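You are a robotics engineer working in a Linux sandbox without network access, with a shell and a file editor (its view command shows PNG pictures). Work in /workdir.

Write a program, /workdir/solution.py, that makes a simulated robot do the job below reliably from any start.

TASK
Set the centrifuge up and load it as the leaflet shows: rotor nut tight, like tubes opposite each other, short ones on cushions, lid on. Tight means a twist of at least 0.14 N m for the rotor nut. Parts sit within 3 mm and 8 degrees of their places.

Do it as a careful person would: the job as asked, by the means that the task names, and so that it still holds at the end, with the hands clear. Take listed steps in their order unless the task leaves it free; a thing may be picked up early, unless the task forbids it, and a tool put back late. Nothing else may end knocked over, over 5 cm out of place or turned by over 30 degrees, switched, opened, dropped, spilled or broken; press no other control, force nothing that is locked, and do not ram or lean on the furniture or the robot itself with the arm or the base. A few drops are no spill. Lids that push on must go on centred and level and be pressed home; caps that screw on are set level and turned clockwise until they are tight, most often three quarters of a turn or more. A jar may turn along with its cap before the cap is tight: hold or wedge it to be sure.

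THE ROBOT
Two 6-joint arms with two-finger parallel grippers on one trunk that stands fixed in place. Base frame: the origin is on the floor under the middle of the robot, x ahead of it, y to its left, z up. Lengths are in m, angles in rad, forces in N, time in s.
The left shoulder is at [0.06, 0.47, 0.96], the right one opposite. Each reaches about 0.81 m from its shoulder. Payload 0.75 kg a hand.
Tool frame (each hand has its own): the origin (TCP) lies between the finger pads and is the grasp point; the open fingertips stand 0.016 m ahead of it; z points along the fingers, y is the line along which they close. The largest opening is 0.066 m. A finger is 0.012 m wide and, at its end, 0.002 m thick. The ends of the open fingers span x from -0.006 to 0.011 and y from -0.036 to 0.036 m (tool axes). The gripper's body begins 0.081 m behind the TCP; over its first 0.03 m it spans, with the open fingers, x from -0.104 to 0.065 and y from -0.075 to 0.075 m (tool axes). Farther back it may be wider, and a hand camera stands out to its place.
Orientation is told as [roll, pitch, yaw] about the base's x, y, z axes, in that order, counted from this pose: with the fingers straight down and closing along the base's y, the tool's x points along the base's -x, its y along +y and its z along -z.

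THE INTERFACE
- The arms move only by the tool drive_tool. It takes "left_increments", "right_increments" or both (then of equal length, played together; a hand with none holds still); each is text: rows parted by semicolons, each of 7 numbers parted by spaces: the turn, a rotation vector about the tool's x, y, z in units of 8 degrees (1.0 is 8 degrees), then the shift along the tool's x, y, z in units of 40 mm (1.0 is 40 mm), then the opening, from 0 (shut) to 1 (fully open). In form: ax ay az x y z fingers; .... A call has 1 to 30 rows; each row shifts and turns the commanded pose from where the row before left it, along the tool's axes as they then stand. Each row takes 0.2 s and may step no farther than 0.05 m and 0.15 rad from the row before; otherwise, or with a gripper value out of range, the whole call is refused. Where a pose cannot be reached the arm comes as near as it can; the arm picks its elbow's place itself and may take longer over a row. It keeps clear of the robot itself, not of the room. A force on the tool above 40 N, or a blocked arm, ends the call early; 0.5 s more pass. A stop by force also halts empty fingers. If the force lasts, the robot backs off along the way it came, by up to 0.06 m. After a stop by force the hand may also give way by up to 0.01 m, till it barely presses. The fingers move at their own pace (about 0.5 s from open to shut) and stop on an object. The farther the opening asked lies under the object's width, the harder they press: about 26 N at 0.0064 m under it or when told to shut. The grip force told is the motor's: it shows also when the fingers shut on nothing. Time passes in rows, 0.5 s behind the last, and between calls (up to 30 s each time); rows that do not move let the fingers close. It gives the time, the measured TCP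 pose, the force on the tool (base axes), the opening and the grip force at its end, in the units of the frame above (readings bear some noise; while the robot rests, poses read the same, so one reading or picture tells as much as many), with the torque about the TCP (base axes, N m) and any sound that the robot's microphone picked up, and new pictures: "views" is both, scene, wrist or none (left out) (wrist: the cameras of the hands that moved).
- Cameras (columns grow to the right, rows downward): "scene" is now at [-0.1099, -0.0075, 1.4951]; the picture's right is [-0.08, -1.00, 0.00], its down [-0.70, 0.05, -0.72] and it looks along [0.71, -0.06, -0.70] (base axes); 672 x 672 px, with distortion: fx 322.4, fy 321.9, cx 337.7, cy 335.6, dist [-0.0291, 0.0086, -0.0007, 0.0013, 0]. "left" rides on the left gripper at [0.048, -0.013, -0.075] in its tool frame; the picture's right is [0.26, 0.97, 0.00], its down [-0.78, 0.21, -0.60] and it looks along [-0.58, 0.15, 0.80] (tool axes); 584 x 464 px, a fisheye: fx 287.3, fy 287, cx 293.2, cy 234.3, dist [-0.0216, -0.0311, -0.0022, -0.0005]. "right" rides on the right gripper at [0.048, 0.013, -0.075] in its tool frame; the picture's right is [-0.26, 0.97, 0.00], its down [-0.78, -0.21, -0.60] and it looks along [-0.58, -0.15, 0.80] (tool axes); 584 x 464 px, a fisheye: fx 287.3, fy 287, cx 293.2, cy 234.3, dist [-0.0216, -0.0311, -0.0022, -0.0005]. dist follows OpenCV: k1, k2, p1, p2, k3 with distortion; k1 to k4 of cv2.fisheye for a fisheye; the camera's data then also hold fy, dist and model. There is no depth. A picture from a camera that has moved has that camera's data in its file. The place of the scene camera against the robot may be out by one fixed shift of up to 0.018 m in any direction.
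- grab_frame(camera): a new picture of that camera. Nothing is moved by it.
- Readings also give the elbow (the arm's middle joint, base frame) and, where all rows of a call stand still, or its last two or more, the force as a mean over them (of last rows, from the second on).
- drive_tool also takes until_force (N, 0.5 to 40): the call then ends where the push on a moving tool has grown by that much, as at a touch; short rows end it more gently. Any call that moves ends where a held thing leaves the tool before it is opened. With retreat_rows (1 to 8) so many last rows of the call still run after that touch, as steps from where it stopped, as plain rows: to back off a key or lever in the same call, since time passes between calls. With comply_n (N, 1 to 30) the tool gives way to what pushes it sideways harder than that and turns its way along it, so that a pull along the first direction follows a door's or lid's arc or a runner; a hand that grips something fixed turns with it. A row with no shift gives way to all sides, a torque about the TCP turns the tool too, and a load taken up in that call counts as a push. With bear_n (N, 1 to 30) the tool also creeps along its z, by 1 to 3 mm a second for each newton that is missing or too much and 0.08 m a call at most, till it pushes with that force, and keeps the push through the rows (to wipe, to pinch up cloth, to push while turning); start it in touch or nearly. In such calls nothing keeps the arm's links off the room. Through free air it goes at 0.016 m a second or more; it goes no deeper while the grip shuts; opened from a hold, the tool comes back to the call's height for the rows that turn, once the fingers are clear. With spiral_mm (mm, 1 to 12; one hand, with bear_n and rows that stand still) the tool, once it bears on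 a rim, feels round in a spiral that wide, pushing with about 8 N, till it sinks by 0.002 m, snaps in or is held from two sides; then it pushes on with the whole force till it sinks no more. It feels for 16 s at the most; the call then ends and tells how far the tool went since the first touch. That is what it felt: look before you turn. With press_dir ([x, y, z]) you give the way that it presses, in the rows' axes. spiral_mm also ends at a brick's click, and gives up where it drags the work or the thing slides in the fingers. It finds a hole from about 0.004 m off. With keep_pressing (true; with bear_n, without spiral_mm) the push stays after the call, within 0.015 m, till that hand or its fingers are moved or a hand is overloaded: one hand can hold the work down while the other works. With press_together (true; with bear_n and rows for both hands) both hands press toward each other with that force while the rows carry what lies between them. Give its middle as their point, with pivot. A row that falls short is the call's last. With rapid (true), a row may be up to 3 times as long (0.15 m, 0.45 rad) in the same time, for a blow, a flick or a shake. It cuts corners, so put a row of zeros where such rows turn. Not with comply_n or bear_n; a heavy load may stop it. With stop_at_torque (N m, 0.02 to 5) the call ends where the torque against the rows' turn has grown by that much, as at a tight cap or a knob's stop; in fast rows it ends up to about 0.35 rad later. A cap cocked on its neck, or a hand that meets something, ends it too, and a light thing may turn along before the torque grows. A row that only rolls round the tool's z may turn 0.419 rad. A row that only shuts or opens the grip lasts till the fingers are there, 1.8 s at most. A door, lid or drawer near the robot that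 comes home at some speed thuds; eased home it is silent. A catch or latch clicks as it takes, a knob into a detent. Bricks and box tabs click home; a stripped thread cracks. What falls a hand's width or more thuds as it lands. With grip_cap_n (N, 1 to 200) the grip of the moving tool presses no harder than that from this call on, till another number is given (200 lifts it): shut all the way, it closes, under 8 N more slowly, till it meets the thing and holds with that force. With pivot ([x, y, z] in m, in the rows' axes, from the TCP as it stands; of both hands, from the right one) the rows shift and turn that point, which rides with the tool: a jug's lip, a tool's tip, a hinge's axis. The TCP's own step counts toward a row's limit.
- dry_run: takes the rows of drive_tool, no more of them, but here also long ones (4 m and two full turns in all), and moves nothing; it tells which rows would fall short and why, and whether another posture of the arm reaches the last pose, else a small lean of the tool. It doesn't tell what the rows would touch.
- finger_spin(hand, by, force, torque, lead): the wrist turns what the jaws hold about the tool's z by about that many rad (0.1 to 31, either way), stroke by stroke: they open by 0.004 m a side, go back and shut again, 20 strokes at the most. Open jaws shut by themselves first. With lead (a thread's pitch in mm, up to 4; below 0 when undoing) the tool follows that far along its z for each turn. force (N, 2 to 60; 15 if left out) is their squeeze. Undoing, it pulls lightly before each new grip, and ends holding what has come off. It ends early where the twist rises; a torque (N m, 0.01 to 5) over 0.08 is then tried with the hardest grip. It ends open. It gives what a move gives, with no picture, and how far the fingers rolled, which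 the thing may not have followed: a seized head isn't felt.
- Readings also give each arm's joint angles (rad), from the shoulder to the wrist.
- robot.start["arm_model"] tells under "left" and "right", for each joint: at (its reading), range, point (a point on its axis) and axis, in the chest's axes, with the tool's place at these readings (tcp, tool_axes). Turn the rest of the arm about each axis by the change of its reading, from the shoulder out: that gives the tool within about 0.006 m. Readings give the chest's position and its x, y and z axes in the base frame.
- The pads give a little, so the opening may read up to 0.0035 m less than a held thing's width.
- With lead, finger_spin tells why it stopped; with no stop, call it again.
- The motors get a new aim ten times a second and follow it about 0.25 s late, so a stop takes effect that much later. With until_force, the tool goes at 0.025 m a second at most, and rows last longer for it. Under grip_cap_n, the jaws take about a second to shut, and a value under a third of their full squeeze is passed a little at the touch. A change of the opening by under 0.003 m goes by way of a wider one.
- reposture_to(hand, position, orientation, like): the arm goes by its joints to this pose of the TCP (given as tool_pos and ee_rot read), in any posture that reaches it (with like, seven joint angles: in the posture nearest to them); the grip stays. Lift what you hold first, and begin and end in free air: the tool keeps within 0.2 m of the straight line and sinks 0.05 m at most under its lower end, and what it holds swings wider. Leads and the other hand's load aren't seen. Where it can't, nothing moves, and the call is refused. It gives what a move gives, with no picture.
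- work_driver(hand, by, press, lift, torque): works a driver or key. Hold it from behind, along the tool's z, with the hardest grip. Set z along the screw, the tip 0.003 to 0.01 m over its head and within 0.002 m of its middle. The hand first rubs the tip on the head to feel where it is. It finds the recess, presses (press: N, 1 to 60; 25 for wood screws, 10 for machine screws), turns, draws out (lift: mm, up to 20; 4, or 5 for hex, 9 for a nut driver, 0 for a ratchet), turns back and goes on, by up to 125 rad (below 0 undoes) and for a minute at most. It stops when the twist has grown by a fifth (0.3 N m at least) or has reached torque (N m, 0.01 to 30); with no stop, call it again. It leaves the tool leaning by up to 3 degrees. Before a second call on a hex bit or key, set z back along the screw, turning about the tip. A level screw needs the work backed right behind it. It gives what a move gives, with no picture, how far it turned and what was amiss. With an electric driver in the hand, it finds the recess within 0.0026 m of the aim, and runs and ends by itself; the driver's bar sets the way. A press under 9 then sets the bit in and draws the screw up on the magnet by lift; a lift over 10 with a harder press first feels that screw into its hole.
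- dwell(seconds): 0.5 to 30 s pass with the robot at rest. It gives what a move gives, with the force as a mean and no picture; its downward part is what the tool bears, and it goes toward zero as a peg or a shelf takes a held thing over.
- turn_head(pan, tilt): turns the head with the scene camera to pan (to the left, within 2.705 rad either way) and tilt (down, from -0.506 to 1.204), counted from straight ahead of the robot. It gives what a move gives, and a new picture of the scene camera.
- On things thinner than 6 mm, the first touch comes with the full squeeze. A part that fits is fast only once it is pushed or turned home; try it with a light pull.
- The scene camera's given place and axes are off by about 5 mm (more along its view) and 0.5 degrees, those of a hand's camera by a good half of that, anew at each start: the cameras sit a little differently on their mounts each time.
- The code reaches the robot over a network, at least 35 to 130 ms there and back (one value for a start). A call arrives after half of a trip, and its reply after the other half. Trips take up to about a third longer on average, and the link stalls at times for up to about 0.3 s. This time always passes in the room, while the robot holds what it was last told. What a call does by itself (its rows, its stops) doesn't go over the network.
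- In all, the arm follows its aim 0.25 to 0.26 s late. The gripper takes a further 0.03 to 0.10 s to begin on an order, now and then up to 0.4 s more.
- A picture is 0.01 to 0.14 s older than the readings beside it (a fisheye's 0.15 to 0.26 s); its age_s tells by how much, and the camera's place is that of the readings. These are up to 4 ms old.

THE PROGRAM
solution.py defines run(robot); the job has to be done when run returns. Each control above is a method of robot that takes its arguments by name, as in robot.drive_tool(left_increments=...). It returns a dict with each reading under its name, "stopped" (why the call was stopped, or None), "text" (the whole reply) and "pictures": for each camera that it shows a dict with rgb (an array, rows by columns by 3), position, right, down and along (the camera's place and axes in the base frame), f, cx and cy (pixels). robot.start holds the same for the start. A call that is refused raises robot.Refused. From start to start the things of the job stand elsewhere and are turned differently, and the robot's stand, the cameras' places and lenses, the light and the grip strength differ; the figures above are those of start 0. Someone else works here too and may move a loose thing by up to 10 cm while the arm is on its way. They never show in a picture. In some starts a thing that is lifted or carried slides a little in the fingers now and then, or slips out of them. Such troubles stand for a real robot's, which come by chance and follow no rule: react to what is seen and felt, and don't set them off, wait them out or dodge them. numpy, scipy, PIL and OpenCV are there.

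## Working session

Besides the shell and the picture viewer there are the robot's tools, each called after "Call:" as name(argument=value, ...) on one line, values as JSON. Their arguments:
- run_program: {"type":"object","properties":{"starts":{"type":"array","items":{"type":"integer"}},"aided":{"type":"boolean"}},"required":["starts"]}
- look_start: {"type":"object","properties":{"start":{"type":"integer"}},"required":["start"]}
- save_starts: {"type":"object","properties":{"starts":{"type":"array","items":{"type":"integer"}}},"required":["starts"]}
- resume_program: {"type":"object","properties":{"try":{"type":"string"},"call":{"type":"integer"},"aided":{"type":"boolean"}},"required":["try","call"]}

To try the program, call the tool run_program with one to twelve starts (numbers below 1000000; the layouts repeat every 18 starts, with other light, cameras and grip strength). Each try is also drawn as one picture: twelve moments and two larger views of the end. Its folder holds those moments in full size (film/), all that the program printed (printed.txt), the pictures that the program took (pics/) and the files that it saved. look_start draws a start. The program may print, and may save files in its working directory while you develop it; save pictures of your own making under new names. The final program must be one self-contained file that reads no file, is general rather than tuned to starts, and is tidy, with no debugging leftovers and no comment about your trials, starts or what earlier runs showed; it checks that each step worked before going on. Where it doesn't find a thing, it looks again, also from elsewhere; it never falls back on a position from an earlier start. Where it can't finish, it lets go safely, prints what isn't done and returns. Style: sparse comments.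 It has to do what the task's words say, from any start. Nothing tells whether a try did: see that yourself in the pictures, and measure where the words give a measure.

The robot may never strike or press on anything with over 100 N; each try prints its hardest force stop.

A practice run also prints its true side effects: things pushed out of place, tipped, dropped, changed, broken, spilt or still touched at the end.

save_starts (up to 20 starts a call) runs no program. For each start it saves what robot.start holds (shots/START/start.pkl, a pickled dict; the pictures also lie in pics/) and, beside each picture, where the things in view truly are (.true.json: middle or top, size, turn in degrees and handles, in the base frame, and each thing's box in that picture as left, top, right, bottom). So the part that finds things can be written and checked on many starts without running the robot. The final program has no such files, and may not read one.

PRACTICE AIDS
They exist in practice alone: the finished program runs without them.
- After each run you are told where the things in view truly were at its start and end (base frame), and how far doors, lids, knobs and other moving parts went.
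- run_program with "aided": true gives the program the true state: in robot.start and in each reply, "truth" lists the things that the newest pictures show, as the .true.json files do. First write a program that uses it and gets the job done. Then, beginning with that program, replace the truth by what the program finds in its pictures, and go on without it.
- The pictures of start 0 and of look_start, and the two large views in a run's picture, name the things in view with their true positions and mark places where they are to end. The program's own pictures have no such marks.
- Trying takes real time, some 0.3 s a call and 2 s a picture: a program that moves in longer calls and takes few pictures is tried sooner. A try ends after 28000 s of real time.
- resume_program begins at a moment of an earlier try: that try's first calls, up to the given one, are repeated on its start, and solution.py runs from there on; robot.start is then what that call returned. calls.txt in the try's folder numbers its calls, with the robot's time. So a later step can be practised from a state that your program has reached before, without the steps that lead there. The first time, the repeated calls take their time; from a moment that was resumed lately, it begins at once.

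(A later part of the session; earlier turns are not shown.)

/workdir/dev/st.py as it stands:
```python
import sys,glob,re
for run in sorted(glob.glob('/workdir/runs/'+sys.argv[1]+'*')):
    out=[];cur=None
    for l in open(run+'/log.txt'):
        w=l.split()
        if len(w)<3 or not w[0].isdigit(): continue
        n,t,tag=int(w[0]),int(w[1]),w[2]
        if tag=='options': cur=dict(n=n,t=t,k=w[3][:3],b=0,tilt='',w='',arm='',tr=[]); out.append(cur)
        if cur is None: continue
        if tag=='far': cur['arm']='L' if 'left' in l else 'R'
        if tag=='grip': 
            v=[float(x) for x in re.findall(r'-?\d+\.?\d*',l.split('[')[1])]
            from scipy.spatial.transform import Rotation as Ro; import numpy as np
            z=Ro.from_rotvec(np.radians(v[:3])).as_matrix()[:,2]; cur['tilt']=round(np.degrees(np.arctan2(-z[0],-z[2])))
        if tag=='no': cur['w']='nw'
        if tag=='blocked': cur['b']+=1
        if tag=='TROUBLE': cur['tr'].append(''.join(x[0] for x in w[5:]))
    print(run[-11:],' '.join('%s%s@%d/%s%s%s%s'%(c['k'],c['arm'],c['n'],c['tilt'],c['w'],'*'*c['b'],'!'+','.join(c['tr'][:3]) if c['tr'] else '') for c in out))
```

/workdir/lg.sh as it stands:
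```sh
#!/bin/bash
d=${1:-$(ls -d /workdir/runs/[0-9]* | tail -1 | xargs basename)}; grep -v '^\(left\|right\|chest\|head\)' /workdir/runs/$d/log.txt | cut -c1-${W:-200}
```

Call:
run_program(starts=[36,37,39,41,43,44,45,50,51,52], aided=true)

```text
start 36: the program ran to its end; ended at 1607 s after 1050 calls; force stops 0; side effects: cf cushion1 on the floor; picture: runs/030_start36/film.png
truly, at the start (base frame, m): centrifuge middle [0.469, -0.041, 0.794], turned 85.0 degrees; damper ring middle [0.692, 0.284, 0.745], turned 60.0 degrees; rotor middle [0.422, 0.291, 0.767], turned 90.0 degrees; tube sleeve middle [0.723, 0.424, 0.773], turned -112.0 degrees; yellow-capped tube middle [0.613, -0.255, 0.785], turned -90.0 degrees; tube sleeve middle [0.709, 0.127, 0.773], turned 128.0 degrees; purple-capped tube middle [0.613, -0.375, 0.785], turned -90.0 degrees; tube sleeve middle [0.606, 0.42, 0.773], turned 8.0 degrees; tube cushion middle [0.301, 0.335, 0.75], turned 108.0 degrees; short green-capped tube middle [0.72, -0.369, 0.771], turned 11.0 degrees; tube sleeve middle [0.656, 0.154, 0.773], turned -25.0 degrees; yellow-capped tube middle [0.613, -0.335, 0.785], turned -90.0 degrees; tube sleeve middle [0.517, 0.152, 0.777], turned 126.0 degrees; purple-capped tube middle [0.613, -0.295, 0.785], turned -90.0 degrees; tube sleeve middle [0.759, 0.324, 0.773], turned 33.0 degrees; tube cushion middle [0.405, 0.416, 0.75], turned 53.0 degrees
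truly, at the end (base frame, m): centrifuge middle [0.469, -0.041, 0.794], turned 85.0 degrees; rotor middle [0.444, -0.039, 0.815], turned 140.0 degrees; tube sleeve middle [0.432, -0.102, 0.806], turned -104.0 degrees; yellow-capped tube middle [0.613, -0.255, 0.785], turned -90.0 degrees; tube sleeve middle [0.395, 0.003, 0.806], turned 94.0 degrees; purple-capped tube middle [0.613, -0.375, 0.785], turned -90.0 degrees; tube sleeve middle [0.492, -0.081, 0.806], turned -18.0 degrees; short green-capped tube middle [0.72, -0.369, 0.771], turned 11.0 degrees; tube sleeve middle [0.504, -0.018, 0.806], turned -101.0 degrees; yellow-capped tube middle [0.613, -0.335, 0.785], turned -90.0 degrees; tube sleeve middle [0.383, -0.061, 0.806], turned 84.0 degrees; purple-capped tube middle [0.613, -0.295, 0.785], turned -90.0 degrees; tube sleeve middle [0.455, 0.024, 0.806], turned -23.0 degrees; short green-capped tube middle [0.485, -0.503, 0.771], turned 160.0 degrees; centrifuge lid middle [0.465, -0.315, 0.774], turned -90.0 degrees; rotor nut middle [0.444, -0.039, 0.841], turned -38.0 degrees
the sleeve would not go in
the cushion could not be held over its place
the cushion is not where it was
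the cushion is not where it was
the cushion is not where it was
the fingers missed the cushion
the cushion is not where it was
the cushion is not where it was
no hand can get at the cushion
no hand can get at the cushion
no hand can get at the cushion
no hand can get at the cushion
no hand can get at the cushion
Not done: the cushions no hand can get at the cushion

start 37: the program ran to its end; ended at 421 s after 220 calls; force stops 7, the hardest at 45 N; side effects: none; picture: runs/030_start37/film.png
truly, at the start (base frame, m): centrifuge middle [0.425, -0.136, 0.794], turned -87.0 degrees; damper ring middle [0.645, 0.057, 0.745], turned 80.0 degrees; rotor middle [0.44, 0.185, 0.767], turned -90.0 degrees; tube sleeve middle [0.666, 0.324, 0.773], turned -13.0 degrees; yellow-capped tube middle [0.563, -0.355, 0.785], turned -90.0 degrees; tube sleeve middle [0.536, 0.338, 0.773], turned 75.0 degrees; purple-capped tube middle [0.563, -0.475, 0.785], turned -90.0 degrees; tube sleeve middle [0.675, 0.136, 0.773], turned 10.0 degrees; tube cushion middle [0.266, 0.247, 0.75], turned 43.0 degrees; short green-capped tube middle [0.624, -0.498, 0.771], turned -33.0 degrees; tube sleeve middle [0.666, 0.189, 0.773], turned 98.0 degrees; yellow-capped tube middle [0.563, -0.435, 0.785], turned -90.0 degrees; tube sleeve middle [0.435, 0.08, 0.777], turned 95.0 degrees; purple-capped tube middle [0.563, -0.395, 0.785], turned -90.0 degrees; tube sleeve middle [0.617, -0.035, 0.773], turned -37.0 degrees; tube cushion middle [0.291, 0.057, 0.754], turned 24.0 degrees
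truly, at the end (base frame, m): centrifuge middle [0.367, -0.127, 0.794], turned -83.0 degrees; damper ring middle [0.645, 0.057, 0.745], turned 80.0 degrees; rotor middle [0.44, 0.185, 0.767], turned -90.0 degrees; tube sleeve middle [0.666, 0.324, 0.773], turned -13.0 degrees; yellow-capped tube middle [0.563, -0.355, 0.785], turned -90.0 degrees; tube sleeve middle [0.536, 0.338, 0.773], turned 75.0 degrees; purple-capped tube middle [0.563, -0.475, 0.785], turned -90.0 degrees; tube sleeve middle [0.675, 0.136, 0.773], turned 10.0 degrees; tube cushion middle [0.266, 0.247, 0.75], turned 43.0 degrees; short green-capped tube middle [0.624, -0.498, 0.771], turned -33.0 degrees; tube sleeve middle [0.666, 0.189, 0.773], turned 98.0 degrees; yellow-capped tube middle [0.563, -0.435, 0.785], turned -90.0 degrees; tube sleeve middle [0.435, 0.08, 0.777], turned 95.0 degrees; purple-capped tube middle [0.563, -0.395, 0.785], turned -90.0 degrees; tube sleeve middle [0.528, -0.504, 0.777], turned -8.0 degrees; tube cushion middle [0.291, 0.057, 0.754], turned 24.0 degrees
Not done: finding the things too many tries

start 39: the program ran to its end; ended at 2667 s after 1383 calls; force stops 0; side effects: none; picture: runs/030_start39/film.png
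truly, at the start (base frame, m): centrifuge middle [0.435, -0.13, 0.794], turned -90.0 degrees; damper ring middle [0.653, 0.078, 0.745], turned -50.0 degrees; rotor middle [0.44, 0.185, 0.767], turned -90.0 degrees; tube sleeve middle [0.608, 0.264, 0.773], turned -68.0 degrees; yellow-capped tube middle [0.557, -0.357, 0.785], turned -90.0 degrees; tube sleeve middle [0.372, 0.337, 0.773], turned 32.0 degrees; purple-capped tube middle [0.557, -0.477, 0.785], turned -90.0 degrees; tube sleeve middle [0.629, -0.139, 0.773], turned -74.0 degrees; tube cushion middle [0.342, 0.069, 0.754], turned 12.0 degrees; short green-capped tube middle [0.71, -0.414, 0.771], turned 99.0 degrees; tube sleeve middle [0.641, 0.001, 0.773], turned -75.0 degrees; yellow-capped tube middle [0.557, -0.437, 0.785], turned -90.0 degrees; tube sleeve middle [0.432, 0.018, 0.773], turned -46.0 degrees; purple-capped tube middle [0.557, -0.397, 0.785], turned -90.0 degrees; tube sleeve middle [0.663, 0.143, 0.773], turned -123.0 degrees; tube cushion middle [0.482, 0.323, 0.75], turned 71.0 degrees
truly, at the end (base frame, m): centrifuge middle [0.435, -0.13, 0.794], turned -90.0 degrees; rotor middle [0.46, -0.13, 0.815], turned 153.0 degrees; tube sleeve middle [0.608, 0.264, 0.773], turned -68.0 degrees; yellow-capped tube middle [0.557, -0.357, 0.785], turned -90.0 degrees; tube sleeve middle [0.456, -0.066, 0.806], turned -119.0 degrees; purple-capped tube middle [0.557, -0.477, 0.785], turned -90.0 degrees; tube sleeve middle [0.463, -0.194, 0.806], turned -7.0 degrees; tube cushion middle [0.342, 0.069, 0.754], turned 12.0 degrees; short green-capped tube middle [0.71, -0.414, 0.771], turned 99.0 degrees; tube sleeve middle [0.641, 0.001, 0.773], turned -75.0 degrees; yellow-capped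 tube middle [0.557, -0.437, 0.785], turned -90.0 degrees; tube sleeve middle [0.432, 0.018, 0.773], turned -46.0 degrees; purple-capped tube middle [0.557, -0.397, 0.785], turned -90.0 degrees; tube sleeve middle [0.406, -0.165, 0.806], turned -94.0 degrees; tube cushion middle [0.482, 0.323, 0.75], turned 71.0 degrees; centrifuge lid middle [0.408, -0.433, 0.774], turned -105.0 degrees
the sleeve is not where it was
the sleeve is not where it was
the sleeve is not where it was
the sleeve was not found
the sleeve was not found
the sleeve was not found
the sleeve was not found
the sleeve was not found
the sleeve was not found
the sleeve was not found
the sleeve was not found
the sleeve was not found
the sleeve was not found
the sleeve was not found
the sleeve was not found
the sleeve was not found
the sleeve was not found
the sleeve was not found

start 41: the program ran to its end; ended at 1766 s after 1136 calls; force stops 0; side effects: none; picture: runs/030_start41/film.png
truly, at the start (base frame, m): centrifuge middle [0.423, -0.047, 0.794], turned -87.0 degrees; damper ring middle [0.66, 0.316, 0.745], turned -91.0 degrees; rotor middle [0.387, 0.403, 0.765], turned -29.0 degrees; tube sleeve middle [0.424, 0.187, 0.777], turned -139.0 degrees; yellow-capped tube middle [0.563, -0.255, 0.785], turned -90.0 degrees; tube sleeve middle [0.682, 0.45, 0.773], turned 142.0 degrees; purple-capped tube middle [0.563, -0.375, 0.785], turned -90.0 degrees; tube sleeve middle [0.268, 0.255, 0.773], turned 107.0 degrees; tube cushion middle [0.55, 0.395, 0.75], turned -23.0 degrees; short green-capped tube middle [0.718, -0.274, 0.771], turned 65.0 degrees; tube sleeve middle [0.607, 0.328, 0.773], turned -42.0 degrees; yellow-capped tube middle [0.563, -0.335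, 0.785], turned -90.0 degrees; tube sleeve middle [0.635, 0.205, 0.773], turned 32.0 degrees; purple-capped tube middle [0.563, -0.295, 0.785], turned -90.0 degrees; tube sleeve middle [0.622, -0.062, 0.773], turned -21.0 degrees; tube cushion middle [0.52, 0.176, 0.754], turned 75.0 degrees
truly, at the end (base frame, m): centrifuge middle [0.401, -0.046, 0.794], turned -86.0 degrees; rotor middle [0.426, -0.044, 0.815], turned 155.0 degrees; tube sleeve middle [0.432, -0.108, 0.806], turned 174.0 degrees; yellow-capped tube middle [0.422, 0.013, 0.815], turned -159.0 degrees; tube sleeve middle [0.479, -0.007, 0.806], turned 51.0 degrees; purple-capped tube middle [0.375, -0.02, 0.815], turned -69.0 degrees; tube sleeve middle [0.421, 0.02, 0.806], turned -169.0 degrees; short green-capped tube middle [0.384, -0.074, 0.824], turned 90.0 degrees; tube sleeve middle [0.485, -0.071, 0.806], turned -67.0 degrees; yellow-capped tube middle [0.432, -0.101, 0.815], turned -14.0 degrees; tube sleeve middle [0.374, -0.081, 0.806], turned 50.0 degrees; purple-capped tube middle [0.479, -0.069, 0.816], turned 9.0 degrees; tube sleeve middle [0.369, -0.017, 0.806], turned 132.0 degrees; short green-capped tube middle [0.469, -0.015, 0.824], turned -124.0 degrees; centrifuge lid middle [0.427, -0.043, 0.864], turned -48.0 degrees; rotor nut middle [0.426, -0.044, 0.841], turned -74.0 degrees
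no grip was found on the sleeve
no grip was found on the sleeve
the sleeve would not go in
the cushion could not be held over its place
the lid does not sit right
the lid does not sit right

start 43: the program ran to its end; ended at 1234 s after 835 calls; force stops 0; side effects: none; picture: runs/030_start43/film.png
truly, at the start (base frame, m): centrifuge middle [0.418, 0.011, 0.794], turned -92.0 degrees; damper ring middle [0.258, 0.35, 0.745], turned 110.0 degrees; rotor middle [0.44, 0.335, 0.767], turned -90.0 degrees; tube sleeve middle [0.338, 0.477, 0.773], turned -174.0 degrees; yellow-capped tube middle [0.563, -0.205, 0.785], turned -90.0 degrees; tube sleeve middle [0.672, 0.315, 0.773], turned 0.0 degrees; purple-capped tube middle [0.563, -0.325, 0.785], turned -90.0 degrees; tube sleeve middle [0.616, 0.045, 0.773], turned -65.0 degrees; tube cushion middle [0.633, 0.296, 0.75], turned -47.0 degrees; short green-capped tube middle [0.657, -0.074, 0.771], turned -44.0 degrees; tube sleeve middle [0.604, 0.416, 0.773], turned 31.0 degrees; yellow-capped tube middle [0.563, -0.285, 0.785], turned -90.0 degrees; tube sleeve middle [0.417, 0.215, 0.777], turned -115.0 degrees; purple-capped tube middle [0.563, -0.245, 0.785], turned -90.0 degrees; tube sleeve middle [0.563, 0.205, 0.777], turned -90.0 degrees; tube cushion middle [0.647, 0.378, 0.75], turned 141.0 degrees
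truly, at the end (base frame, m): centrifuge middle [0.397, 0.013, 0.794], turned -92.0 degrees; rotor middle [0.422, 0.012, 0.815], turned -153.0 degrees; tube sleeve middle [0.419, -0.052, 0.806], turned 147.0 degrees; yellow-capped tube middle [0.425, 0.069, 0.815], turned -64.0 degrees; tube sleeve middle [0.425, 0.076, 0.806], turned -38.0 degrees; purple-capped tube middle [0.373, 0.043, 0.816], turned -103.0 degrees; tube sleeve middle [0.368, 0.047, 0.806], turned -70.0 degrees; short green-capped tube middle [0.376, -0.012, 0.824], turned -36.0 degrees; tube sleeve middle [0.479, 0.041, 0.806], turned -69.0 degrees; yellow-capped tube middle [0.419, -0.045, 0.815], turned -102.0 degrees; tube sleeve middle [0.476, -0.023, 0.806], turned -123.0 degrees; purple-capped tube middle [0.47, -0.019, 0.815], turned -19.0 degrees; tube sleeve middle [0.365, -0.017, 0.806], turned -64.0 degrees; short green-capped tube middle [0.468, 0.036, 0.824], turned 57.0 degrees; centrifuge lid middle [0.423, 0.011, 0.864], turned -61.0 degrees; rotor nut middle [0.422, 0.012, 0.841], turned 175.0 degrees

start 44: the program ran to its end; ended at 935 s after 551 calls; force stops 0; side effects: none; picture: runs/030_start44/film.png
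truly, at the start (base frame, m): centrifuge middle [0.423, -0.015, 0.794], turned -87.0 degrees; damper ring middle [0.565, 0.503, 0.745], turned -7.0 degrees; rotor middle [0.44, 0.285, 0.767], turned -90.0 degrees; tube sleeve middle [0.651, 0.138, 0.773], turned -103.0 degrees; yellow-capped tube middle [0.555, -0.228, 0.785], turned -87.0 degrees; tube sleeve middle [0.439, 0.149, 0.777], turned -8.0 degrees; purple-capped tube middle [0.56, -0.348, 0.785], turned -87.0 degrees; tube sleeve middle [0.537, 0.169, 0.777], turned 119.0 degrees; tube cushion middle [0.261, 0.22, 0.75], turned 29.0 degrees; short green-capped tube middle [0.541, -0.549, 0.771], turned -114.0 degrees; tube sleeve middle [0.616, 0.192, 0.773], turned 167.0 degrees; yellow-capped tube middle [0.559, -0.308, 0.785], turned -87.0 degrees; tube sleeve middle [0.607, 0.33, 0.773], turned -85.0 degrees; purple-capped tube middle [0.557, -0.268, 0.785], turned -87.0 degrees; tube sleeve middle [0.517, 0.433, 0.773], turned 31.0 degrees; short green-capped tube middle [0.62, -0.164, 0.771], turned 143.0 degrees
truly, at the end (base frame, m): centrifuge middle [0.422, -0.016, 0.794], turned -87.0 degrees; rotor middle [0.447, -0.015, 0.815], turned -154.0 degrees; tube sleeve middle [0.452, 0.049, 0.806], turned -148.0 degrees; yellow-capped tube middle [0.555, -0.228, 0.785], turned -87.0 degrees; tube sleeve middle [0.442, -0.079, 0.806], turned -71.0 degrees; purple-capped tube middle [0.56, -0.348, 0.785], turned -87.0 degrees; tube sleeve middle [0.504, 0.013, 0.806], turned 38.0 degrees; short green-capped tube middle [0.541, -0.549, 0.771], turned -114.0 degrees; tube sleeve middle [0.394, 0.021, 0.806], turned 95.0 degrees; yellow-capped tube middle [0.559, -0.308, 0.785], turned -87.0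 degrees; tube sleeve middle [0.389, -0.043, 0.806], turned -90.0 degrees; purple-capped tube middle [0.557, -0.268, 0.785], turned -87.0 degrees; tube sleeve middle [0.5, -0.051, 0.806], turned -18.0 degrees; short green-capped tube middle [0.62, -0.164, 0.771], turned 143.0 degrees; centrifuge lid middle [0.41, -0.295, 0.774], turned -87.0 degrees; rotor nut middle [0.447, -0.015, 0.841], turned -34.0 degrees
the damper ring is not where it was
no hand can get at the cushion
no hand can get at the cushion
no hand can get at the cushion
no hand can get at the cushion
no hand can get at the cushion
no hand can get at the cushion
no hand can get at the cushion
no hand can get at the cushion
no hand can get at the cushion
no hand can get at the cushion
no hand can get at the cushion
no hand can get at the cushion
Not done: the cushions no hand can get at the cushion

start 45: the program ran to its end; ended at 1639 s after 1088 calls; force stops 0; side effects: none; picture: runs/030_start45/film.png
truly, at the start (base frame, m): centrifuge middle [0.405, -0.143, 0.794], turned -87.0 degrees; damper ring middle [0.628, -0.034, 0.745], turned -59.0 degrees; rotor middle [0.44, 0.185, 0.767], turned -90.0 degrees; tube sleeve middle [0.34, 0.075, 0.777], turned -112.0 degrees; yellow-capped tube middle [0.563, -0.355, 0.785], turned -90.0 degrees; tube sleeve middle [0.294, 0.131, 0.777], turned 135.0 degrees; purple-capped tube middle [0.563, -0.475, 0.785], turned -90.0 degrees; tube sleeve middle [0.632, 0.066, 0.773], turned 5.0 degrees; tube cushion middle [0.458, 0.329, 0.75], turned -71.0 degrees; short green-capped tube middle [0.66, -0.263, 0.771], turned -81.0 degrees; tube sleeve middle [0.406, 0.333, 0.773], turned -55.0 degrees; yellow-capped tube middle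 [0.563, -0.435, 0.785], turned -90.0 degrees; tube sleeve middle [0.497, 0.371, 0.773], turned 81.0 degrees; purple-capped tube middle [0.563, -0.395, 0.785], turned -90.0 degrees; tube sleeve middle [0.489, 0.02, 0.773], turned -132.0 degrees; tube cushion middle [0.434, 0.054, 0.754], turned 163.0 degrees
truly, at the end (base frame, m): centrifuge middle [0.379, -0.143, 0.794], turned -84.0 degrees; rotor middle [0.404, -0.14, 0.815], turned 153.0 degrees; tube sleeve middle [0.461, -0.169, 0.806], turned -59.0 degrees; yellow-capped tube middle [0.401, -0.083, 0.815], turned -169.0 degrees; tube sleeve middle [0.406, -0.204, 0.806], turned 120.0 degrees; purple-capped tube middle [0.353, -0.114, 0.815], turned -74.0 degrees; tube sleeve middle [0.35, -0.175, 0.806], turned 10.0 degrees; short green-capped tube middle [0.36, -0.168, 0.824], turned -64.0 degrees; tube sleeve middle [0.401, -0.076, 0.806], turned 154.0 degrees; yellow-capped tube middle [0.406, -0.197, 0.815], turned -43.0 degrees; tube sleeve middle [0.347, -0.111, 0.806], turned -50.0 degrees; purple-capped tube middle [0.455, -0.166, 0.815], turned 23.0 degrees; tube sleeve middle [0.457, -0.105, 0.806], turned -137.0 degrees; short green-capped tube middle [0.447, -0.111, 0.824], turned -170.0 degrees; centrifuge lid middle [0.405, -0.139, 0.864], turned -53.0 degrees; rotor nut middle [0.404, -0.14, 0.841], turned -133.0 degrees
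the cushion could not be held over its place

start 50: the program ran to its end; ended at 881 s after 537 calls; force stops 0; side effects: none; picture: runs/030_start50/film.png
truly, at the start (base frame, m): centrifuge middle [0.422, -0.034, 0.794], turned -85.0 degrees; damper ring middle [0.487, 0.43, 0.745], turned 27.0 degrees; rotor middle [0.425, 0.279, 0.767], turned -88.0 degrees; tube sleeve middle [0.645, 0.221, 0.773], turned 41.0 degrees; yellow-capped tube middle [0.563, -0.255, 0.785], turned -90.0 degrees; tube sleeve middle [0.301, 0.253, 0.777], turned 20.0 degrees; purple-capped tube middle [0.563, -0.375, 0.785], turned -90.0 degrees; tube sleeve middle [0.319, 0.383, 0.773], turned -16.0 degrees; tube cushion middle [0.6, 0.314, 0.746], turned 94.0 degrees; short green-capped tube middle [0.671, -0.165, 0.771], turned 49.0 degrees; tube sleeve middle [0.617, 0.381, 0.773], turned -167.0 degrees; yellow-capped tube middle [0.563, -0.335, 0.785], turned -90.0 degrees; tube sleeve middle [0.312, 0.154, 0.777], turned -104.0 degrees; purple-capped tube middle [0.563, -0.295, 0.785], turned -90.0 degrees; tube sleeve middle [0.654, 0.161, 0.773], turned 112.0 degrees; tube cushion middle [0.274, 0.349, 0.754], turned 69.0 degrees
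truly, at the end (base frame, m): centrifuge middle [0.422, -0.034, 0.794], turned -85.0 degrees; rotor middle [0.447, -0.032, 0.815], turned 156.0 degrees; tube sleeve middle [0.395, -0.069, 0.806], turned 59.0 degrees; yellow-capped tube middle [0.563, -0.255, 0.785], turned -90.0 degrees; tube sleeve middle [0.506, -0.057, 0.806], turned 62.0 degrees; tube sleeve middle [0.44, 0.032, 0.806], turned 36.0 degrees; tube cushion middle [0.6, 0.314, 0.746], turned 94.0 degrees; short green-capped tube middle [0.671, -0.165, 0.771], turned 49.0 degrees; tube sleeve middle [0.454, -0.095, 0.806], turned 115.0 degrees; tube sleeve middle [0.389, -0.005, 0.806], turned -142.0 degrees; purple-capped tube middle [0.563, -0.295, 0.785], turned -90.0 degrees; tube sleeve middle [0.499, 0.006, 0.806], turned 53.0 degrees; short green-capped tube middle [0.773, -0.408, 0.771], turned 7.0 degrees; centrifuge lid middle [0.415, -0.315, 0.774], turned -90.0 degrees; rotor nut middle [0.447, -0.032, 0.841], turned -90.0 degrees; rotor parts tray middle [0.421, 0.249, 0.754], turned -88.0 degrees
the damper ring is not where it was
no grip was found on the cushion
no hand can get at the cushion
no hand can get at the cushion
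no hand can get at the cushion
no hand can get at the cushion
no hand can get at the cushion
no hand can get at the cushion
no hand can get at the cushion
no hand can get at the cushion
no hand can get at the cushion
no hand can get at the cushion
no hand can get at the cushion
Not done: the cushions no hand can get at the cushion

start 51: the program ran to its end; ended at 1421 s after 932 calls; force stops 0; side effects: none; picture: runs/030_start51/film.png
truly, at the start (base frame, m): centrifuge middle [0.435, -0.025, 0.794], turned -90.0 degrees; rotor middle [0.372, 0.443, 0.763], turned 87.0 degrees; tube sleeve middle [0.531, 0.208, 0.777], turned -44.0 degrees; yellow-capped tube middle [0.562, -0.25, 0.785], turned -94.0 degrees; tube sleeve middle [0.626, 0.262, 0.773], turned -144.0 degrees; purple-capped tube middle [0.553, -0.37, 0.785], turned -94.0 degrees; tube sleeve middle [0.704, 0.32, 0.773], turned -127.0 degrees; tube cushion middle [0.652, 0.351, 0.75], turned 92.0 degrees; short green-capped tube middle [0.642, -0.108, 0.771], turned -151.0 degrees; tube sleeve middle [0.627, 0.086, 0.773], turned 40.0 degrees; yellow-capped tube middle [0.556, -0.33, 0.785], turned -94.0 degrees; tube sleeve middle [0.485, 0.238, 0.777], turned -98.0 degrees; purple-capped tube middle [0.559, -0.29, 0.785], turned -94.0 degrees; tube sleeve middle [0.363, 0.145, 0.777], turned 69.0 degrees; tube cushion middle [0.311, 0.164, 0.754], turned 154.0 degrees; short green-capped tube middle [0.637, -0.348, 0.771], turned 9.0 degrees
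truly, at the end (base frame, m): centrifuge middle [0.392, -0.023, 0.794], turned -85.0 degrees; rotor middle [0.418, -0.02, 0.815], turned 97.0 degrees; tube sleeve middle [0.469, 0.018, 0.806], turned -106.0 degrees; yellow-capped tube middle [0.425, -0.077, 0.815], turned -130.0 degrees; tube sleeve middle [0.367, -0.059, 0.806], turned -127.0 degrees; purple-capped tube middle [0.471, -0.043, 0.815], turned 19.0 degrees; tube sleeve middle [0.41, 0.043, 0.806], turned -172.0 degrees; short green-capped tube middle [0.376, -0.052, 0.824], turned -148.0 degrees; tube sleeve middle [0.359, 0.005, 0.806], turned 36.0 degrees; yellow-capped tube middle [0.41, 0.036, 0.815], turned -154.0 degrees; tube sleeve middle [0.477, -0.045, 0.806], turned -105.0 degrees; purple-capped tube middle [0.365, 0.002, 0.815], turned -86.0 degrees; tube sleeve middle [0.426, -0.084, 0.806], turned 32.0 degrees; short green-capped tube middle [0.459, 0.011, 0.824], turned 158.0 degrees; centrifuge lid middle [0.419, -0.019, 0.864], turned 3.0 degrees; rotor nut middle [0.417, -0.02, 0.841], turned 129.0 degrees

start 52: the program ran to its end; ended at 1446 s after 946 calls; force stops 0; side effects: none; picture: runs/030_start52/film.png
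truly, at the start (base frame, m): centrifuge middle [0.416, -0.026, 0.794], turned -90.0 degrees; rotor middle [0.433, 0.278, 0.767], turned -89.0 degrees; tube sleeve middle [0.611, 0.205, 0.773], turned 176.0 degrees; yellow-capped tube middle [0.556, -0.258, 0.785], turned -89.0 degrees; tube sleeve middle [0.436, 0.42, 0.773], turned 149.0 degrees; purple-capped tube middle [0.557, -0.378, 0.785], turned -89.0 degrees; tube sleeve middle [0.312, 0.277, 0.777], turned -172.0 degrees; tube cushion middle [0.514, 0.428, 0.75], turned -73.0 degrees; short green-capped tube middle [0.646, -0.02, 0.771], turned 173.0 degrees; tube sleeve middle [0.631, 0.404, 0.773], turned -80.0 degrees; yellow-capped tube middle [0.557, -0.338, 0.785], turned -89.0 degrees; tube sleeve middle [0.694, 0.337, 0.773], turned -54.0 degrees; purple-capped tube middle [0.557, -0.298, 0.785], turned -89.0 degrees; tube sleeve middle [0.629, 0.122, 0.773], turned 99.0 degrees; tube cushion middle [0.559, 0.458, 0.75], turned -168.0 degrees; short green-capped tube middle [0.602, -0.194, 0.771], turned 132.0 degrees
truly, at the end (base frame, m): centrifuge middle [0.398, -0.027, 0.794], turned -85.0 degrees; rotor middle [0.423, -0.025, 0.815], turned -145.0 degrees; tube sleeve middle [0.475, 0.012, 0.806], turned 125.0 degrees; yellow-capped tube middle [0.428, -0.082, 0.815], turned 4.0 degrees; tube sleeve middle [0.429, -0.089, 0.806], turned 77.0 degrees; purple-capped tube middle [0.475, -0.049, 0.815], turned 14.0 degrees; tube sleeve middle [0.481, -0.052, 0.806], turned -146.0 degrees; short green-capped tube middle [0.466, 0.005, 0.824], turned 106.0 degrees; tube sleeve middle [0.371, -0.062, 0.806], turned -69.0 degrees; yellow-capped tube middle [0.419, 0.032, 0.815], turned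 -153.0 degrees; tube sleeve middle [0.418, 0.039, 0.806], turned -107.0 degrees; purple-capped tube middle [0.371, -0.001, 0.815], turned -92.0 degrees; tube sleeve middle [0.365, 0.002, 0.806], turned 89.0 degrees; short green-capped tube middle [0.38, -0.055, 0.824], turned 150.0 degrees; centrifuge lid middle [0.424, -0.024, 0.864], turned -141.0 degrees; rotor nut middle [0.423, -0.025, 0.841], turned 136.0 degrees
the lid is not where it was
```

```bash
cd /workdir; python3 dev/st.py 030; for s in 36 37 39 41 43 44 45 50 51 52; do tail -1 runs/030_start$s/log.txt; done
```

```text
030_start36 damL@57/-30 rotL@99/25* rotL@153/25 sleL@301/15* sleL@350/40******!wngi sleL@476/35 sleL@509/40 sleL@541/20* sleL@592/50**** sleL@689/55*** cusL@770/20*** cusL@847/25*!cnbhoip cusL@885/25!inwiw cusR@910/70!inwiw cusR@922/!inwiw cusL@931/75!mtc cusL@975/65!inwiw cusR@1014/!inwiw cus@1050/!cgatc cus@1050/!cgatc cus@1050/!cgatc cus@1050/!cgatc cus@1050/!cgatc
030_start37 
030_start39 damL@59/50 damR@84/5 rotL@121/40 rotL@148/45 sleR@284/10!inwiw sleR@294/25 sleL@326/50** sleL@390/65 sleR@421/5!inwiw sleR@431/10!inwiw,wnf,wnf
030_start41 damL@83/20 rotL@120/20 rotL@154/15 sleL@321/30 sleL@353/30 sleL@384/15* sleL@431/15** sleL@502/40* sleR@546/-40!wfots sleR@553/50!wfots sleR@561/-35******!wngi sleR@688/10 cusL@721/15*!cnbhoip cusL@756/20 cusL@782/15 purR@808/20 purR@840/20 yelR@872/15 yelR@905/25 greR@936/20 greR@966/40 lidR@997/5*!dnsr lidR@1040/5!dnsr lidR@1067/5**
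030_start43 damL@82/-5 rotL@120/5 rotL@155/15 sleL@298/20** sleL@359/20 sleL@391/30 sleL@421/10* sleL@469/20* sleL@517/50 cusL@546/10 cusL@574/10 purR@604/20 purR@635/20 yelR@667/15 greR@698/30 yelR@729/40 greR@760/45 lidR@792/15
030_start44 damL@58/20!rinwiw damL@66/20 rotL@105/15 rotL@142/15 sleL@287/25 sleL@319/25 sleL@350/10 sleL@381/15 sleL@413/40 sleL@444/40 cusL@502/15* cus@551/!cgatc cus@551/!cgatc cus@551/!cgatc cus@551/!cgatc cus@551/!cgatc cus@551/!cgatc cus@551/!cgatc cus@551/!cgatc cus@551/!cgatc cus@551/!cgatc cus@551/!cgatc cus@551/!cgatc
030_start45 damR@167/15 rotL@202/35 rotR@239/5 sleR@382/25***** sleR@494/30** sleL@558/45* sleL@608/45 sleL@643/60* sleL@690/60* cusL@736/35* cusL@779/35*!cnbhoip cusL@815/35 yelR@847/15 purR@878/20 yelR@909/20 purR@939/15 greR@968/30 greR@999/25 lidR@1028/0*
030_start50 damL@57/20!rinwiw damL@65/20 rotL@102/20 rotL@136/20 sleL@285/30 sleL@317/15 sleL@351/10 sleL@382/35 sleR@414/35* sleL@464/40* cusL@508/20 cusL@535/-90!wfotc cus@537/!cgatc cus@537/!cgatc cus@537/!cgatc cus@537/!cgatc cus@537/!cgatc cus@537/!cgatc cus@537/!cgatc cus@537/!cgatc cus@537/!cgatc cus@537/!cgatc cus@537/!cgatc
030_start51 damR@171/5 rotL@208/15 rotL@241/10 sleL@383/25 sleL@413/25* sleL@462/10 sleL@493/15 sleL@524/35 sleL@554/40**** cusL@646/15 cusL@674/15 purR@703/20 purR@735/15 yelR@767/15 greR@799/20 yelR@829/25 greR@860/35 lidR@888/5
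030_start52 damL@185/20 rotL@222/15 rotL@257/35 sleL@414/25 sleL@445/25 sleL@476/10 sleL@508/10 sleL@539/40* sleL@584/40 cusL@616/15* cusL@662/15 purR@692/20 purR@725/15 yelR@756/20 greR@788/10 greR@817/30 yelR@847/30 lidR@879/5!inwiw lidR@887/5*
1050 3166 end: 1050 calls 283 pics, 3167 s, 2712 s waiting
220  648 end: 220 calls 36 pics, 648 s, 485 s waiting
1383 4201 end: 1383 calls 567 pics, 4201 s, 3557 s waiting
1136 3662 end: 1136 calls 262 pics, 3662 s, 3245 s waiting
835 2499 end: 835 calls 182 pics, 2499 s, 2148 s waiting
551 1887 end: 551 calls 126 pics, 1888 s, 1500 s waiting
1088 3182 end: 1088 calls 239 pics, 3183 s, 2781 s waiting
537 1812 end: 537 calls 116 pics, 1812 s, 1460 s waiting
932 2800 end: 932 calls 193 pics, 2801 s, 2433 s waiting
946 2813 end: 946 calls 189 pics, 2814 s, 2443 s waiting
```

```bash
cd /workdir && ./lg.sh 030_start37 | sed -n '14,400p' | grep -v "settle\|lower" | cut -c1-170 | head -150
```

```text
 58  256 part rotor [4.44 0.89] [  0.1   0.3  29.9 443.4 184.8 742.6]
 58  256 part sleeve [6.74 0.87] [ -0.   -0.1  -0.  670.9 189.2 738.7]
 58  256 part sleeve [6.19 0.87] [  0.   -0.1  -0.  438.9  79.2 744.1]
 58  256 part sleeve [5.85 0.87] [ -0.2  -0.3  -0.  670.3 323.7 738.1]
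 58  256 part sleeve [5.11 0.83] [ -0.1  -0.2  -0.  679.3 135.2 738.8]
 58  256 part sleeve [4.   0.88] [  0.1  -0.2  -0.  620.7 -36.4 740. ]
 58  256 part sleeve [3.85 0.83] [  0.1   0.1   0.  540.4 337.8 739.8]
 58  256 part damper ring [8.11 0.99] [  0.6   1.5  -0.3 648.9  56.  739. ]
 58  256 part lid [5.96 0.78] [   0.    -0.    -0.1  418.5 -416.1  743.3]
 58  256 part rotor nut [2.54 0.87] [  0.2  -0.5  -0.  451.4 359.6 739.5]
 58  256 part yellow tube [9.8  0.61] [   1.6    2.7   -0.1  562.9 -354.   740.3]
 58  256 part yellow tube [8.49 0.56] [  -4.8    0.9   -0.1  563.8 -443.6  740.9]
 58  256 part purple tube [9.17 0.61] [  -0.6    1.6   -0.3  562.7 -397.5  740.1]
 58  256 part purple tube [8.75 0.64] [   2.4    2.1    0.2  563.4 -472.6  739.1]
 58  256 part green tube [10.51  0.72] [  -2.     1.     0.1  637.8 -314.9  739.3]
 58  256 part green tube [6.41 0.71] [   0.     0.7   -0.2  625.7 -499.4  740.7]
 58  256 part cushion [4.54 0.94] [ -0.3   0.9   0.  294.7  56.2 743. ]
 58  256 part cushion [1.77 0.91] [ -1.1   1.4  -0.1 269.8 247.2 741.5]
 58  256 snapshot 257
 58  262 room [('sleeve', [27.9, 6.7, 5.5, 1.2]), ('damper ring', [9.9, 9.9, 9.9, 9.9, 9.9, 9.9])]
 58  265 slide left 4.3 [126.  -96.7  21.4 422.8 -77.6 819.3] [0.89 1.06 0.7  0.36 1.07 2.66]
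 59  296 slide right 2.1 [-139.   -80.3   -7.3  422.9 -192.5  820.3] [0.5  0.52 1.71 0.46 0.89 2.32]
 62  307    push -3 3 [ 7.7 -6.7  0.4]
 63  308    push -1 2 [ 5.4  2.2 -2. ]
 64  309    push 0 5 [11.9 -9.7  0. ]
 65  311    push 2 4 [ 9.7  4.2 -0.4]
 66  312    push 3 8 [ 12.7 -11.    1.2]
 67  314    push 5 5 [10.8  6.3 -0.1]
 68  315    push 7 12 [10.2 -5.4  1.4]
 69  317    push 8 8 [16.   7.6  1.6]
 70  318    push 10 13 [12.4 -7.3  2.7]
 71  320    push 12 10 [16.8  9.4  1.4]
 72  322    push 15 15 [13.9 -8.1  3.6]
 73  324    push 19 13 [10.4  7.1  3.9]
 74  325    push 23 15 [12.9 -9.3  2.6]
 75  327    push 26 13 [14.2  9.9  5. ]
 76  328    push 31 15 [12.9 -7.7  3.3]
 77  330    push 36 14 [12.3  9.3  3.8]
 78  331    push 40 15 [14.2 -9.5  2.4]
 79  333    push 44 14 [11.9  9.2  4.7]
 80  334    push 49 15 [ 14.9 -10.2   2.8]
 81  336    push 54 15 [11.6  8.9  6.3]
 82  337    push 59 15 [ 13.4 -12.6   0. ]
 83  339    push 62 16 [11.   9.2  4.8]
 91  358 relocate 1.0 [  0.3  -0.1   2.  -51.9   5.3  -0.4]
 93  385 far sleeve right 0.91 0.88 103 [ -0.4   0.1   0.  623.7 -32.6 737. ] [ 2.9  3.8 -2.9]
 93  386   grip 1.9 [  69.2 -119.8  -28.7   47.5    0.    55.3] [ 0.57  1.11  0.76  0.58  0.66 -0.83]
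 95  392   near 0.86 83 [-3.1 -2.9 -1.2] [ -0.4   0.4  -0.  620.5 -35.5 735.8]
101  398   shut 22.5 [-0.2  0.   0.3  4.5  1.2  2.3]
102  402 place sleeve 0.2 [-0.36  0.75  1.37  0.74  1.44 -2.19]
106  418   held 0.78 [65, 65] [-1.3 -0.   1.2 -6.1 -0.7 -2.3] to seat [-0.1  1.8 30.2 -2.4 -0.7 30.1]
116  436 snapshot 436
116  436 slide left inf [  0.  175.    0.  434.3 -83.3 822.2] [ 0.98  1.28 -1.66 -0.02  1.63  1.02]
117  443 slide right 2.3 [-118.  -118.   -43.2  429.  -191.6  818.8] [0.54 0.41 2.   0.78 0.39 1.44]
119  453 TEXT left stopped in row 6 (left hand): the force on the tool passed its limit at 40 N (the readings are from after the stop); the commanded pose is now the meas
122  458    push -40 35 [ 3.3 -3.8  2.8]
123  460    push -38 2 [-7.5  1.4  3.4]
124  461    push -52 35 [-5.8  6.5 11.2]
125  462    push -52 1 [ 3.3  3.6 -2.5]
126  464    push -59 35 [-5.4 10.4 19.1]
127  465    push -59 0 [ 3.6  1.6 -2.1]
128  466    push -62 35 [ 2.6  4.8 25.1]
129  468    push -62 0 [ 2.4  2.2 -2.8]
130  469    push -64 35 [ 2.2 10.6 28.5]
131  470    push -65 0 [ 2.6  1.3 -2.4]
132  471    push -65 35 [ 7.5  6.3 35.5]
133  472    push -65 0 [ 3.4  1.8 -2.1]
134  473    push -66 36 [ 9.2 14.1 23.5]
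135  475    push -66 0 [ 3.8  2.  -2.1]
136  476    push -66 36 [13.2  9.5 34.9]
137  478    push -66 0 [2.8 3.3 3.7]
138  479    push -66 36 [10.9 12.5 24.4]
139  480 TEXT left stopped (left hand): the force on the tool passed its limit at 41 N (the readings are from after the stop); the commanded pose is now the measured one 
148  502 relocate 0.11 [ -1.2   1.6   8.7 -46.3   4.4  -1.4]
150  510 relocate 0.99 [ 0.2  0.1  0.8 -2.8  4.3 -0.2]
150  510 slide left inf [  0.  175.    0.  431.1 -79.3 822.2] [ 0.98  1.28 -1.48 -0.02  1.63  1.02]
151  519 slide right 2.3 [-118.  -118.   -43.2  425.8 -187.6  818.8] [0.55 0.41 2.   0.78 0.38 1.45]
153  528 TEXT left stopped in row 7 (left hand): the force on the tool passed its limit at 40 N (the readings are from after the stop); the commanded pose is now the meas
156  536    push -41 35 [ 3.3 -4.4  6.4]
157  538    push -39 1 [-6.4  1.3  3.5]
158  539    push -52 35 [-4.9  3.4 19.1]
159  541    push -53 -2 [ 2.3  0.6 -2.6]
160  542    push -59 35 [-2.9  4.2 26.3]
161  543    push -59 0 [ 3.7  2.  -3. ]
162  545    push -62 35 [-5.6 13.4 24.6]
163  546    push -62 0 [ 3.8  1.7 -1.5]
164  547    push -64 35 [ 0.6  7.1 23.5]
165  548    push -64 0 [ 3.8  2.7 -3.1]
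166  549    push -65 35 [-4.  19.1 27.5]
167  550    push -65 0 [ 3.7  1.5 -2. ]
168  552    push -66 35 [-1.8 21.7 29. ]
169  553    push -66 0 [ 1.9  1.1 -1.2]
170  554    push -66 35 [ 3.1 18.5 25.7]
171  555 TEXT left stopped (left hand): the force on the tool passed its limit at 43 N (the readings are from after the stop); the commanded pose is now the measured one 
172  557 TEXT left stopped (left hand): the force on the tool passed its limit at 45 N (the readings are from after the stop); the commanded pose is now the measured one 
180  575 relocate 0.12 [  1.2  -0.4   9.2 -44.4   0.8  -6.2]
182  580 relocate 0.99 [ 0.1 -0.1  0.2 -0.4  0.6 -0.4]
182  580 slide left inf [  0.  175.    0.  430.7 -78.7 822.2] [ 0.98  1.28 -1.45 -0.02  1.63  1.02]
183  587 slide right 2.3 [-118.  -118.   -43.2  425.3 -187.1  818.8] [0.55 0.41 2.   0.78 0.38 1.46]
185  593 TEXT left stopped in row 6 (left hand): the force on the tool passed its limit at 40 N (the readings are from after the stop); the commanded pose is now the meas
188  598    push -38 35 [ 2.5 -3.7  1. ]
189  599    push -37 1 [-8.4  2.4  5.1]
190  601    push -49 35 [-8.8  8.9 13.4]
191  602    push -49 0 [ 2.7  2.8 -1.3]
192  603    push -54 35 [-3.5  4.6 20.9]
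193  604    push -55 -1 [ 3.7  3.2 -2.2]
194  605    push -58 35 [-2.6  8.8 23.7]
195  607    push -58 0 [ 2.5  3.5 -2.1]
196  608    push -60 35 [ 1.8  6.4 35.1]
197  609    push -60 0 [ 4.6  1.6 -2.1]
198  610    push -60 35 [ 0.5 12.6 26.3]
199  611    push -60 0 [ 3.4  2.2 -2.5]
200  612    push -61 35 [ 2.8 14.7 25.1]
201  614    push -61 0 [ 3.3  2.6 -2.2]
202  615    push -61 35 [10.4  8.8 36.7]
203  616    push -62 0 [ 3.1  1.3 -2.1]
204  618    push -62 35 [14.2  8.2 32.9]
205  619    push -66 0 [-2.  -1.6  2.7]
206  620    push -67 30 [ 9.5 10.8 20.8]
207  621    push -67 0 [ 2.4  1.3 -2.5]
208  622    push -70 30 [ 9.1 16.8 22.8]
209  624 TEXT left stopped (left hand): the force on the tool passed its limit at 40 N (the readings are from after the stop); the commanded pose is now the measured one 
218  643 relocate 0.13 [  0.3   0.8  -6.3 -59.6  12.   -6.8]
220  648 relocate 1.0 [ 0.2 -0.   0.5 -2.4  4.9 -0.6]
220  648 NOT DONE finding the things too many tries
220  648 end: 220 calls 36 pics, 648 s, 485 s waiting
```

```bash
cd /workdir && ./lg.sh 030_start44 | grep -v "settle\|lower" | grep "part \|room\|^ 5[0-9]\|^ 6[0-6]" | cut -c1-170 | head -40; ./lg.sh 030_start44 | tail -5;  ./lg.sh 030_start50 | grep -v "settle\|lower" | grep "part cush\|room\|^ 5[0-9]\|^ 6[0-6]\|^53[5-7]" | grep -v "part [^c]" | cut -c1-170 | head -24
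```

```text
 58  319 machine [  0.    0.    2.6 451.  -17.  740. ] [array([ 0.1, -1.8, -0.5]), array([-0.1,  1.8, -0.4])]
 58  319 part rotor [4.17 0.76] [  0.7   0.6  29.6 442.6 283.3 742.5]
 58  319 part sleeve [7.11 0.7 ] [  0.4   0.2  -0.  610.3 328.  739.5]
 58  319 part sleeve [6.21 0.75] [  0.   -0.2  -0.  654.5 133.8 741.4]
 58  319 part sleeve [5.77 0.58] [ -2.7   0.5  -0.  618.1 186.1 739.3]
 58  319 part sleeve [4.73 0.72] [ -0.2   0.8   0.  520.1 430.7 740.5]
 58  319 part sleeve [4.29 0.91] [  0.1  -0.3   0.  443.2 146.2 744.3]
 58  319 part sleeve [3.73 0.76] [  0.9  -0.1  -0.1 540.6 167.  744.3]
 58  319 part damper ring [6.53 0.87] [ -1.   -1.2   0.1 568.9 500.7 739. ]
 58  319 part lid [3.98 0.68] [  -0.3   -0.1   -0.   412.6 -296.8  743.9]
 58  319 part rotor nut [1.3  0.86] [ -0.5  -0.2   0.  371.5 393.2 740.4]
 58  319 part yellow tube [9.91 0.62] [   2.9    2.     0.1  554.2 -227.3  740. ]
 58  319 part yellow tube [8.39 0.65] [   0.1    0.9    0.2  558.9 -311.4  740.6]
 58  319 part purple tube [8.34 0.61] [   1.4    1.5    0.1  556.5 -269.5  740.6]
 58  319 part purple tube [5.87 0.63] [  -4.4   -0.2   -0.2  562.4 -356.9  742.6]
 58  319 part green tube [9.31 0.78] [  -2.6   -1.5    0.1  624.1 -169.8  737.2]
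 58  319 part green tube [6.01 0.74] [  -1.7    1.5    0.4  540.4 -553.6  738. ]
 58  319 part cushion [2.24 1.  ] [ -0.4   0.8  -0.  262.9 218.9 738.7]
 58  319 snapshot 319
 58  323 room []
 58  323 snapshot 323
 58  325 options damper ring [0.57 0.5  0.74] [(np.float64(0.5), 'l', 'damper ring', [0.451, -0.017, 0.782])]
 60  345 far damper ring left 0.96 0.98 74 [ -0.4   0.4   0.  567.8 498.6 738.7] [-1.1 -2.1 -0.3]
 60  346   grip 0.6 [   0.  -160.     0.     6.6   -0.    19.3] [-0.07  0.66  1.69  0.06  0.47 -0.1 ]
 62  351   near 0.00 74 [ 0.2 -0.2 -0.4] [ -0.6   0.3   0.  568.  498.5 738.3]
 62  351 TROUBLE the damper ring is not where it was
 66  359 hunted damper ring 1 [ -0.4   1.8   0.2 565.2 443.9 740.4] (np.float64(0.9956515262292017), np.float64(0.9594594594594594))
 66  360 options damper ring [0.56 0.44 0.74] [(np.float64(0.4), 'l', 'damper ring', [0.451, -0.017, 0.782])]
551 1880 TROUBLE no hand can get at the cushion
551 1887 options cushion [ 0.46 -0.03  0.83] [(np.float64(50.3), 'l', 'cushion', [0.38, -0.052, 0.78]), (np.float64(50.1), 'l', 'cushion', [0.353, 0.073, 0.841]), (inf, None, 'cushion', None)]
551 1887 TROUBLE no hand can get at the cushion
551 1887 NOT DONE the cushions no hand can get at the cushion
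551 1887 end: 551 calls 126 pics, 1888 s, 1500 s waiting
 57  323 machine [  0.    0.    5.8 444.8 -30.7 740. ] [array([ 0.2, -0.1, -0.4]), array([-0.2,  0.1, -0.4])]
 57  323 part cushion [5.04 0.78] [ -3.6  87.1   3.7 585.1 315.8 745.7]
 57  323 part cushion [1.52 0.81] [ -0.1  -0.5  -0.  268.2 349.1 743.7]
 57  323 snapshot 324
 57  324 room []
 57  324 snapshot 325
 57  327 options damper ring [0.48 0.43 0.74] [(np.float64(0.5), 'l', 'damper ring', [0.445, -0.031, 0.782])]
 59  349 far damper ring left 0.96 0.98 74 [  0.1   0.5   0.  481.4 432.4 741.3] [ 0.1  0.6 -1.8]
 59  349   grip 0.5 [ -99.4 -129.5   17.5    6.6    0.    19.3] [-0.06  0.58  1.87  0.52  0.67 -1.79]
 61  354   near 0.00 74 [ 0.1 -0.2 -0.4] [ -0.    0.4  -0.  481.5 432.2 741. ]
 61  354 TROUBLE the damper ring is not where it was
 65  361 hunted damper ring 1 [ -1.1   0.3   0.1 542.3 440.7 740.6] (np.float64(0.9823160328118148), np.float64(0.9459459459459459))
 65  362 options damper ring [0.54 0.44 0.74] [(np.float64(0.5), 'l', 'damper ring', [0.445, -0.031, 0.782])]
535 1737   anchor casi left 0.91 65 [ 0.   0.3  0.2  0.   2.6 -1. ]
535 1737   anchor casi right 1.0 171 [-0.1  0.   0.1 -0.6 -0.5 -0.1]
535 1737   track 0.96 [63, 78] [-0.1 -0.3  0.9  0.4  0.2  0.3] 29.5
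535 1738   anchor land left 0.91 126 [-0.1 -0.2 -0.2  1.1 -0.5 -0.1]
535 1738   anchor land right 0.97 177 [ 0.1  0.  -0.2  0.3  0.3  0.2]
535 1738   collar 0.00
535 1738 snapshot 1738
535 1743 options cushion [0.59 0.32 0.75] [(np.float64(16.3), 'l', 'cushion', [0.381, -0.077, 0.779]), (inf, None, 'cushion', None), (inf, None, 'cushion', None)]
537 1752 far cushion left 1.00 0.97 36 [ -2.7  94.9   2.6 593.5 313.3 746.9] [ 7.7 -3.2  0.6]
537 1753   grip 52.5 [-127.3    0.  -127.3  -13.1    0.    13.4] [ 0.28  1.12  0.73  0.02  1.34 -2.83]
537 1753 TROUBLE no grip was found on the cushion
```

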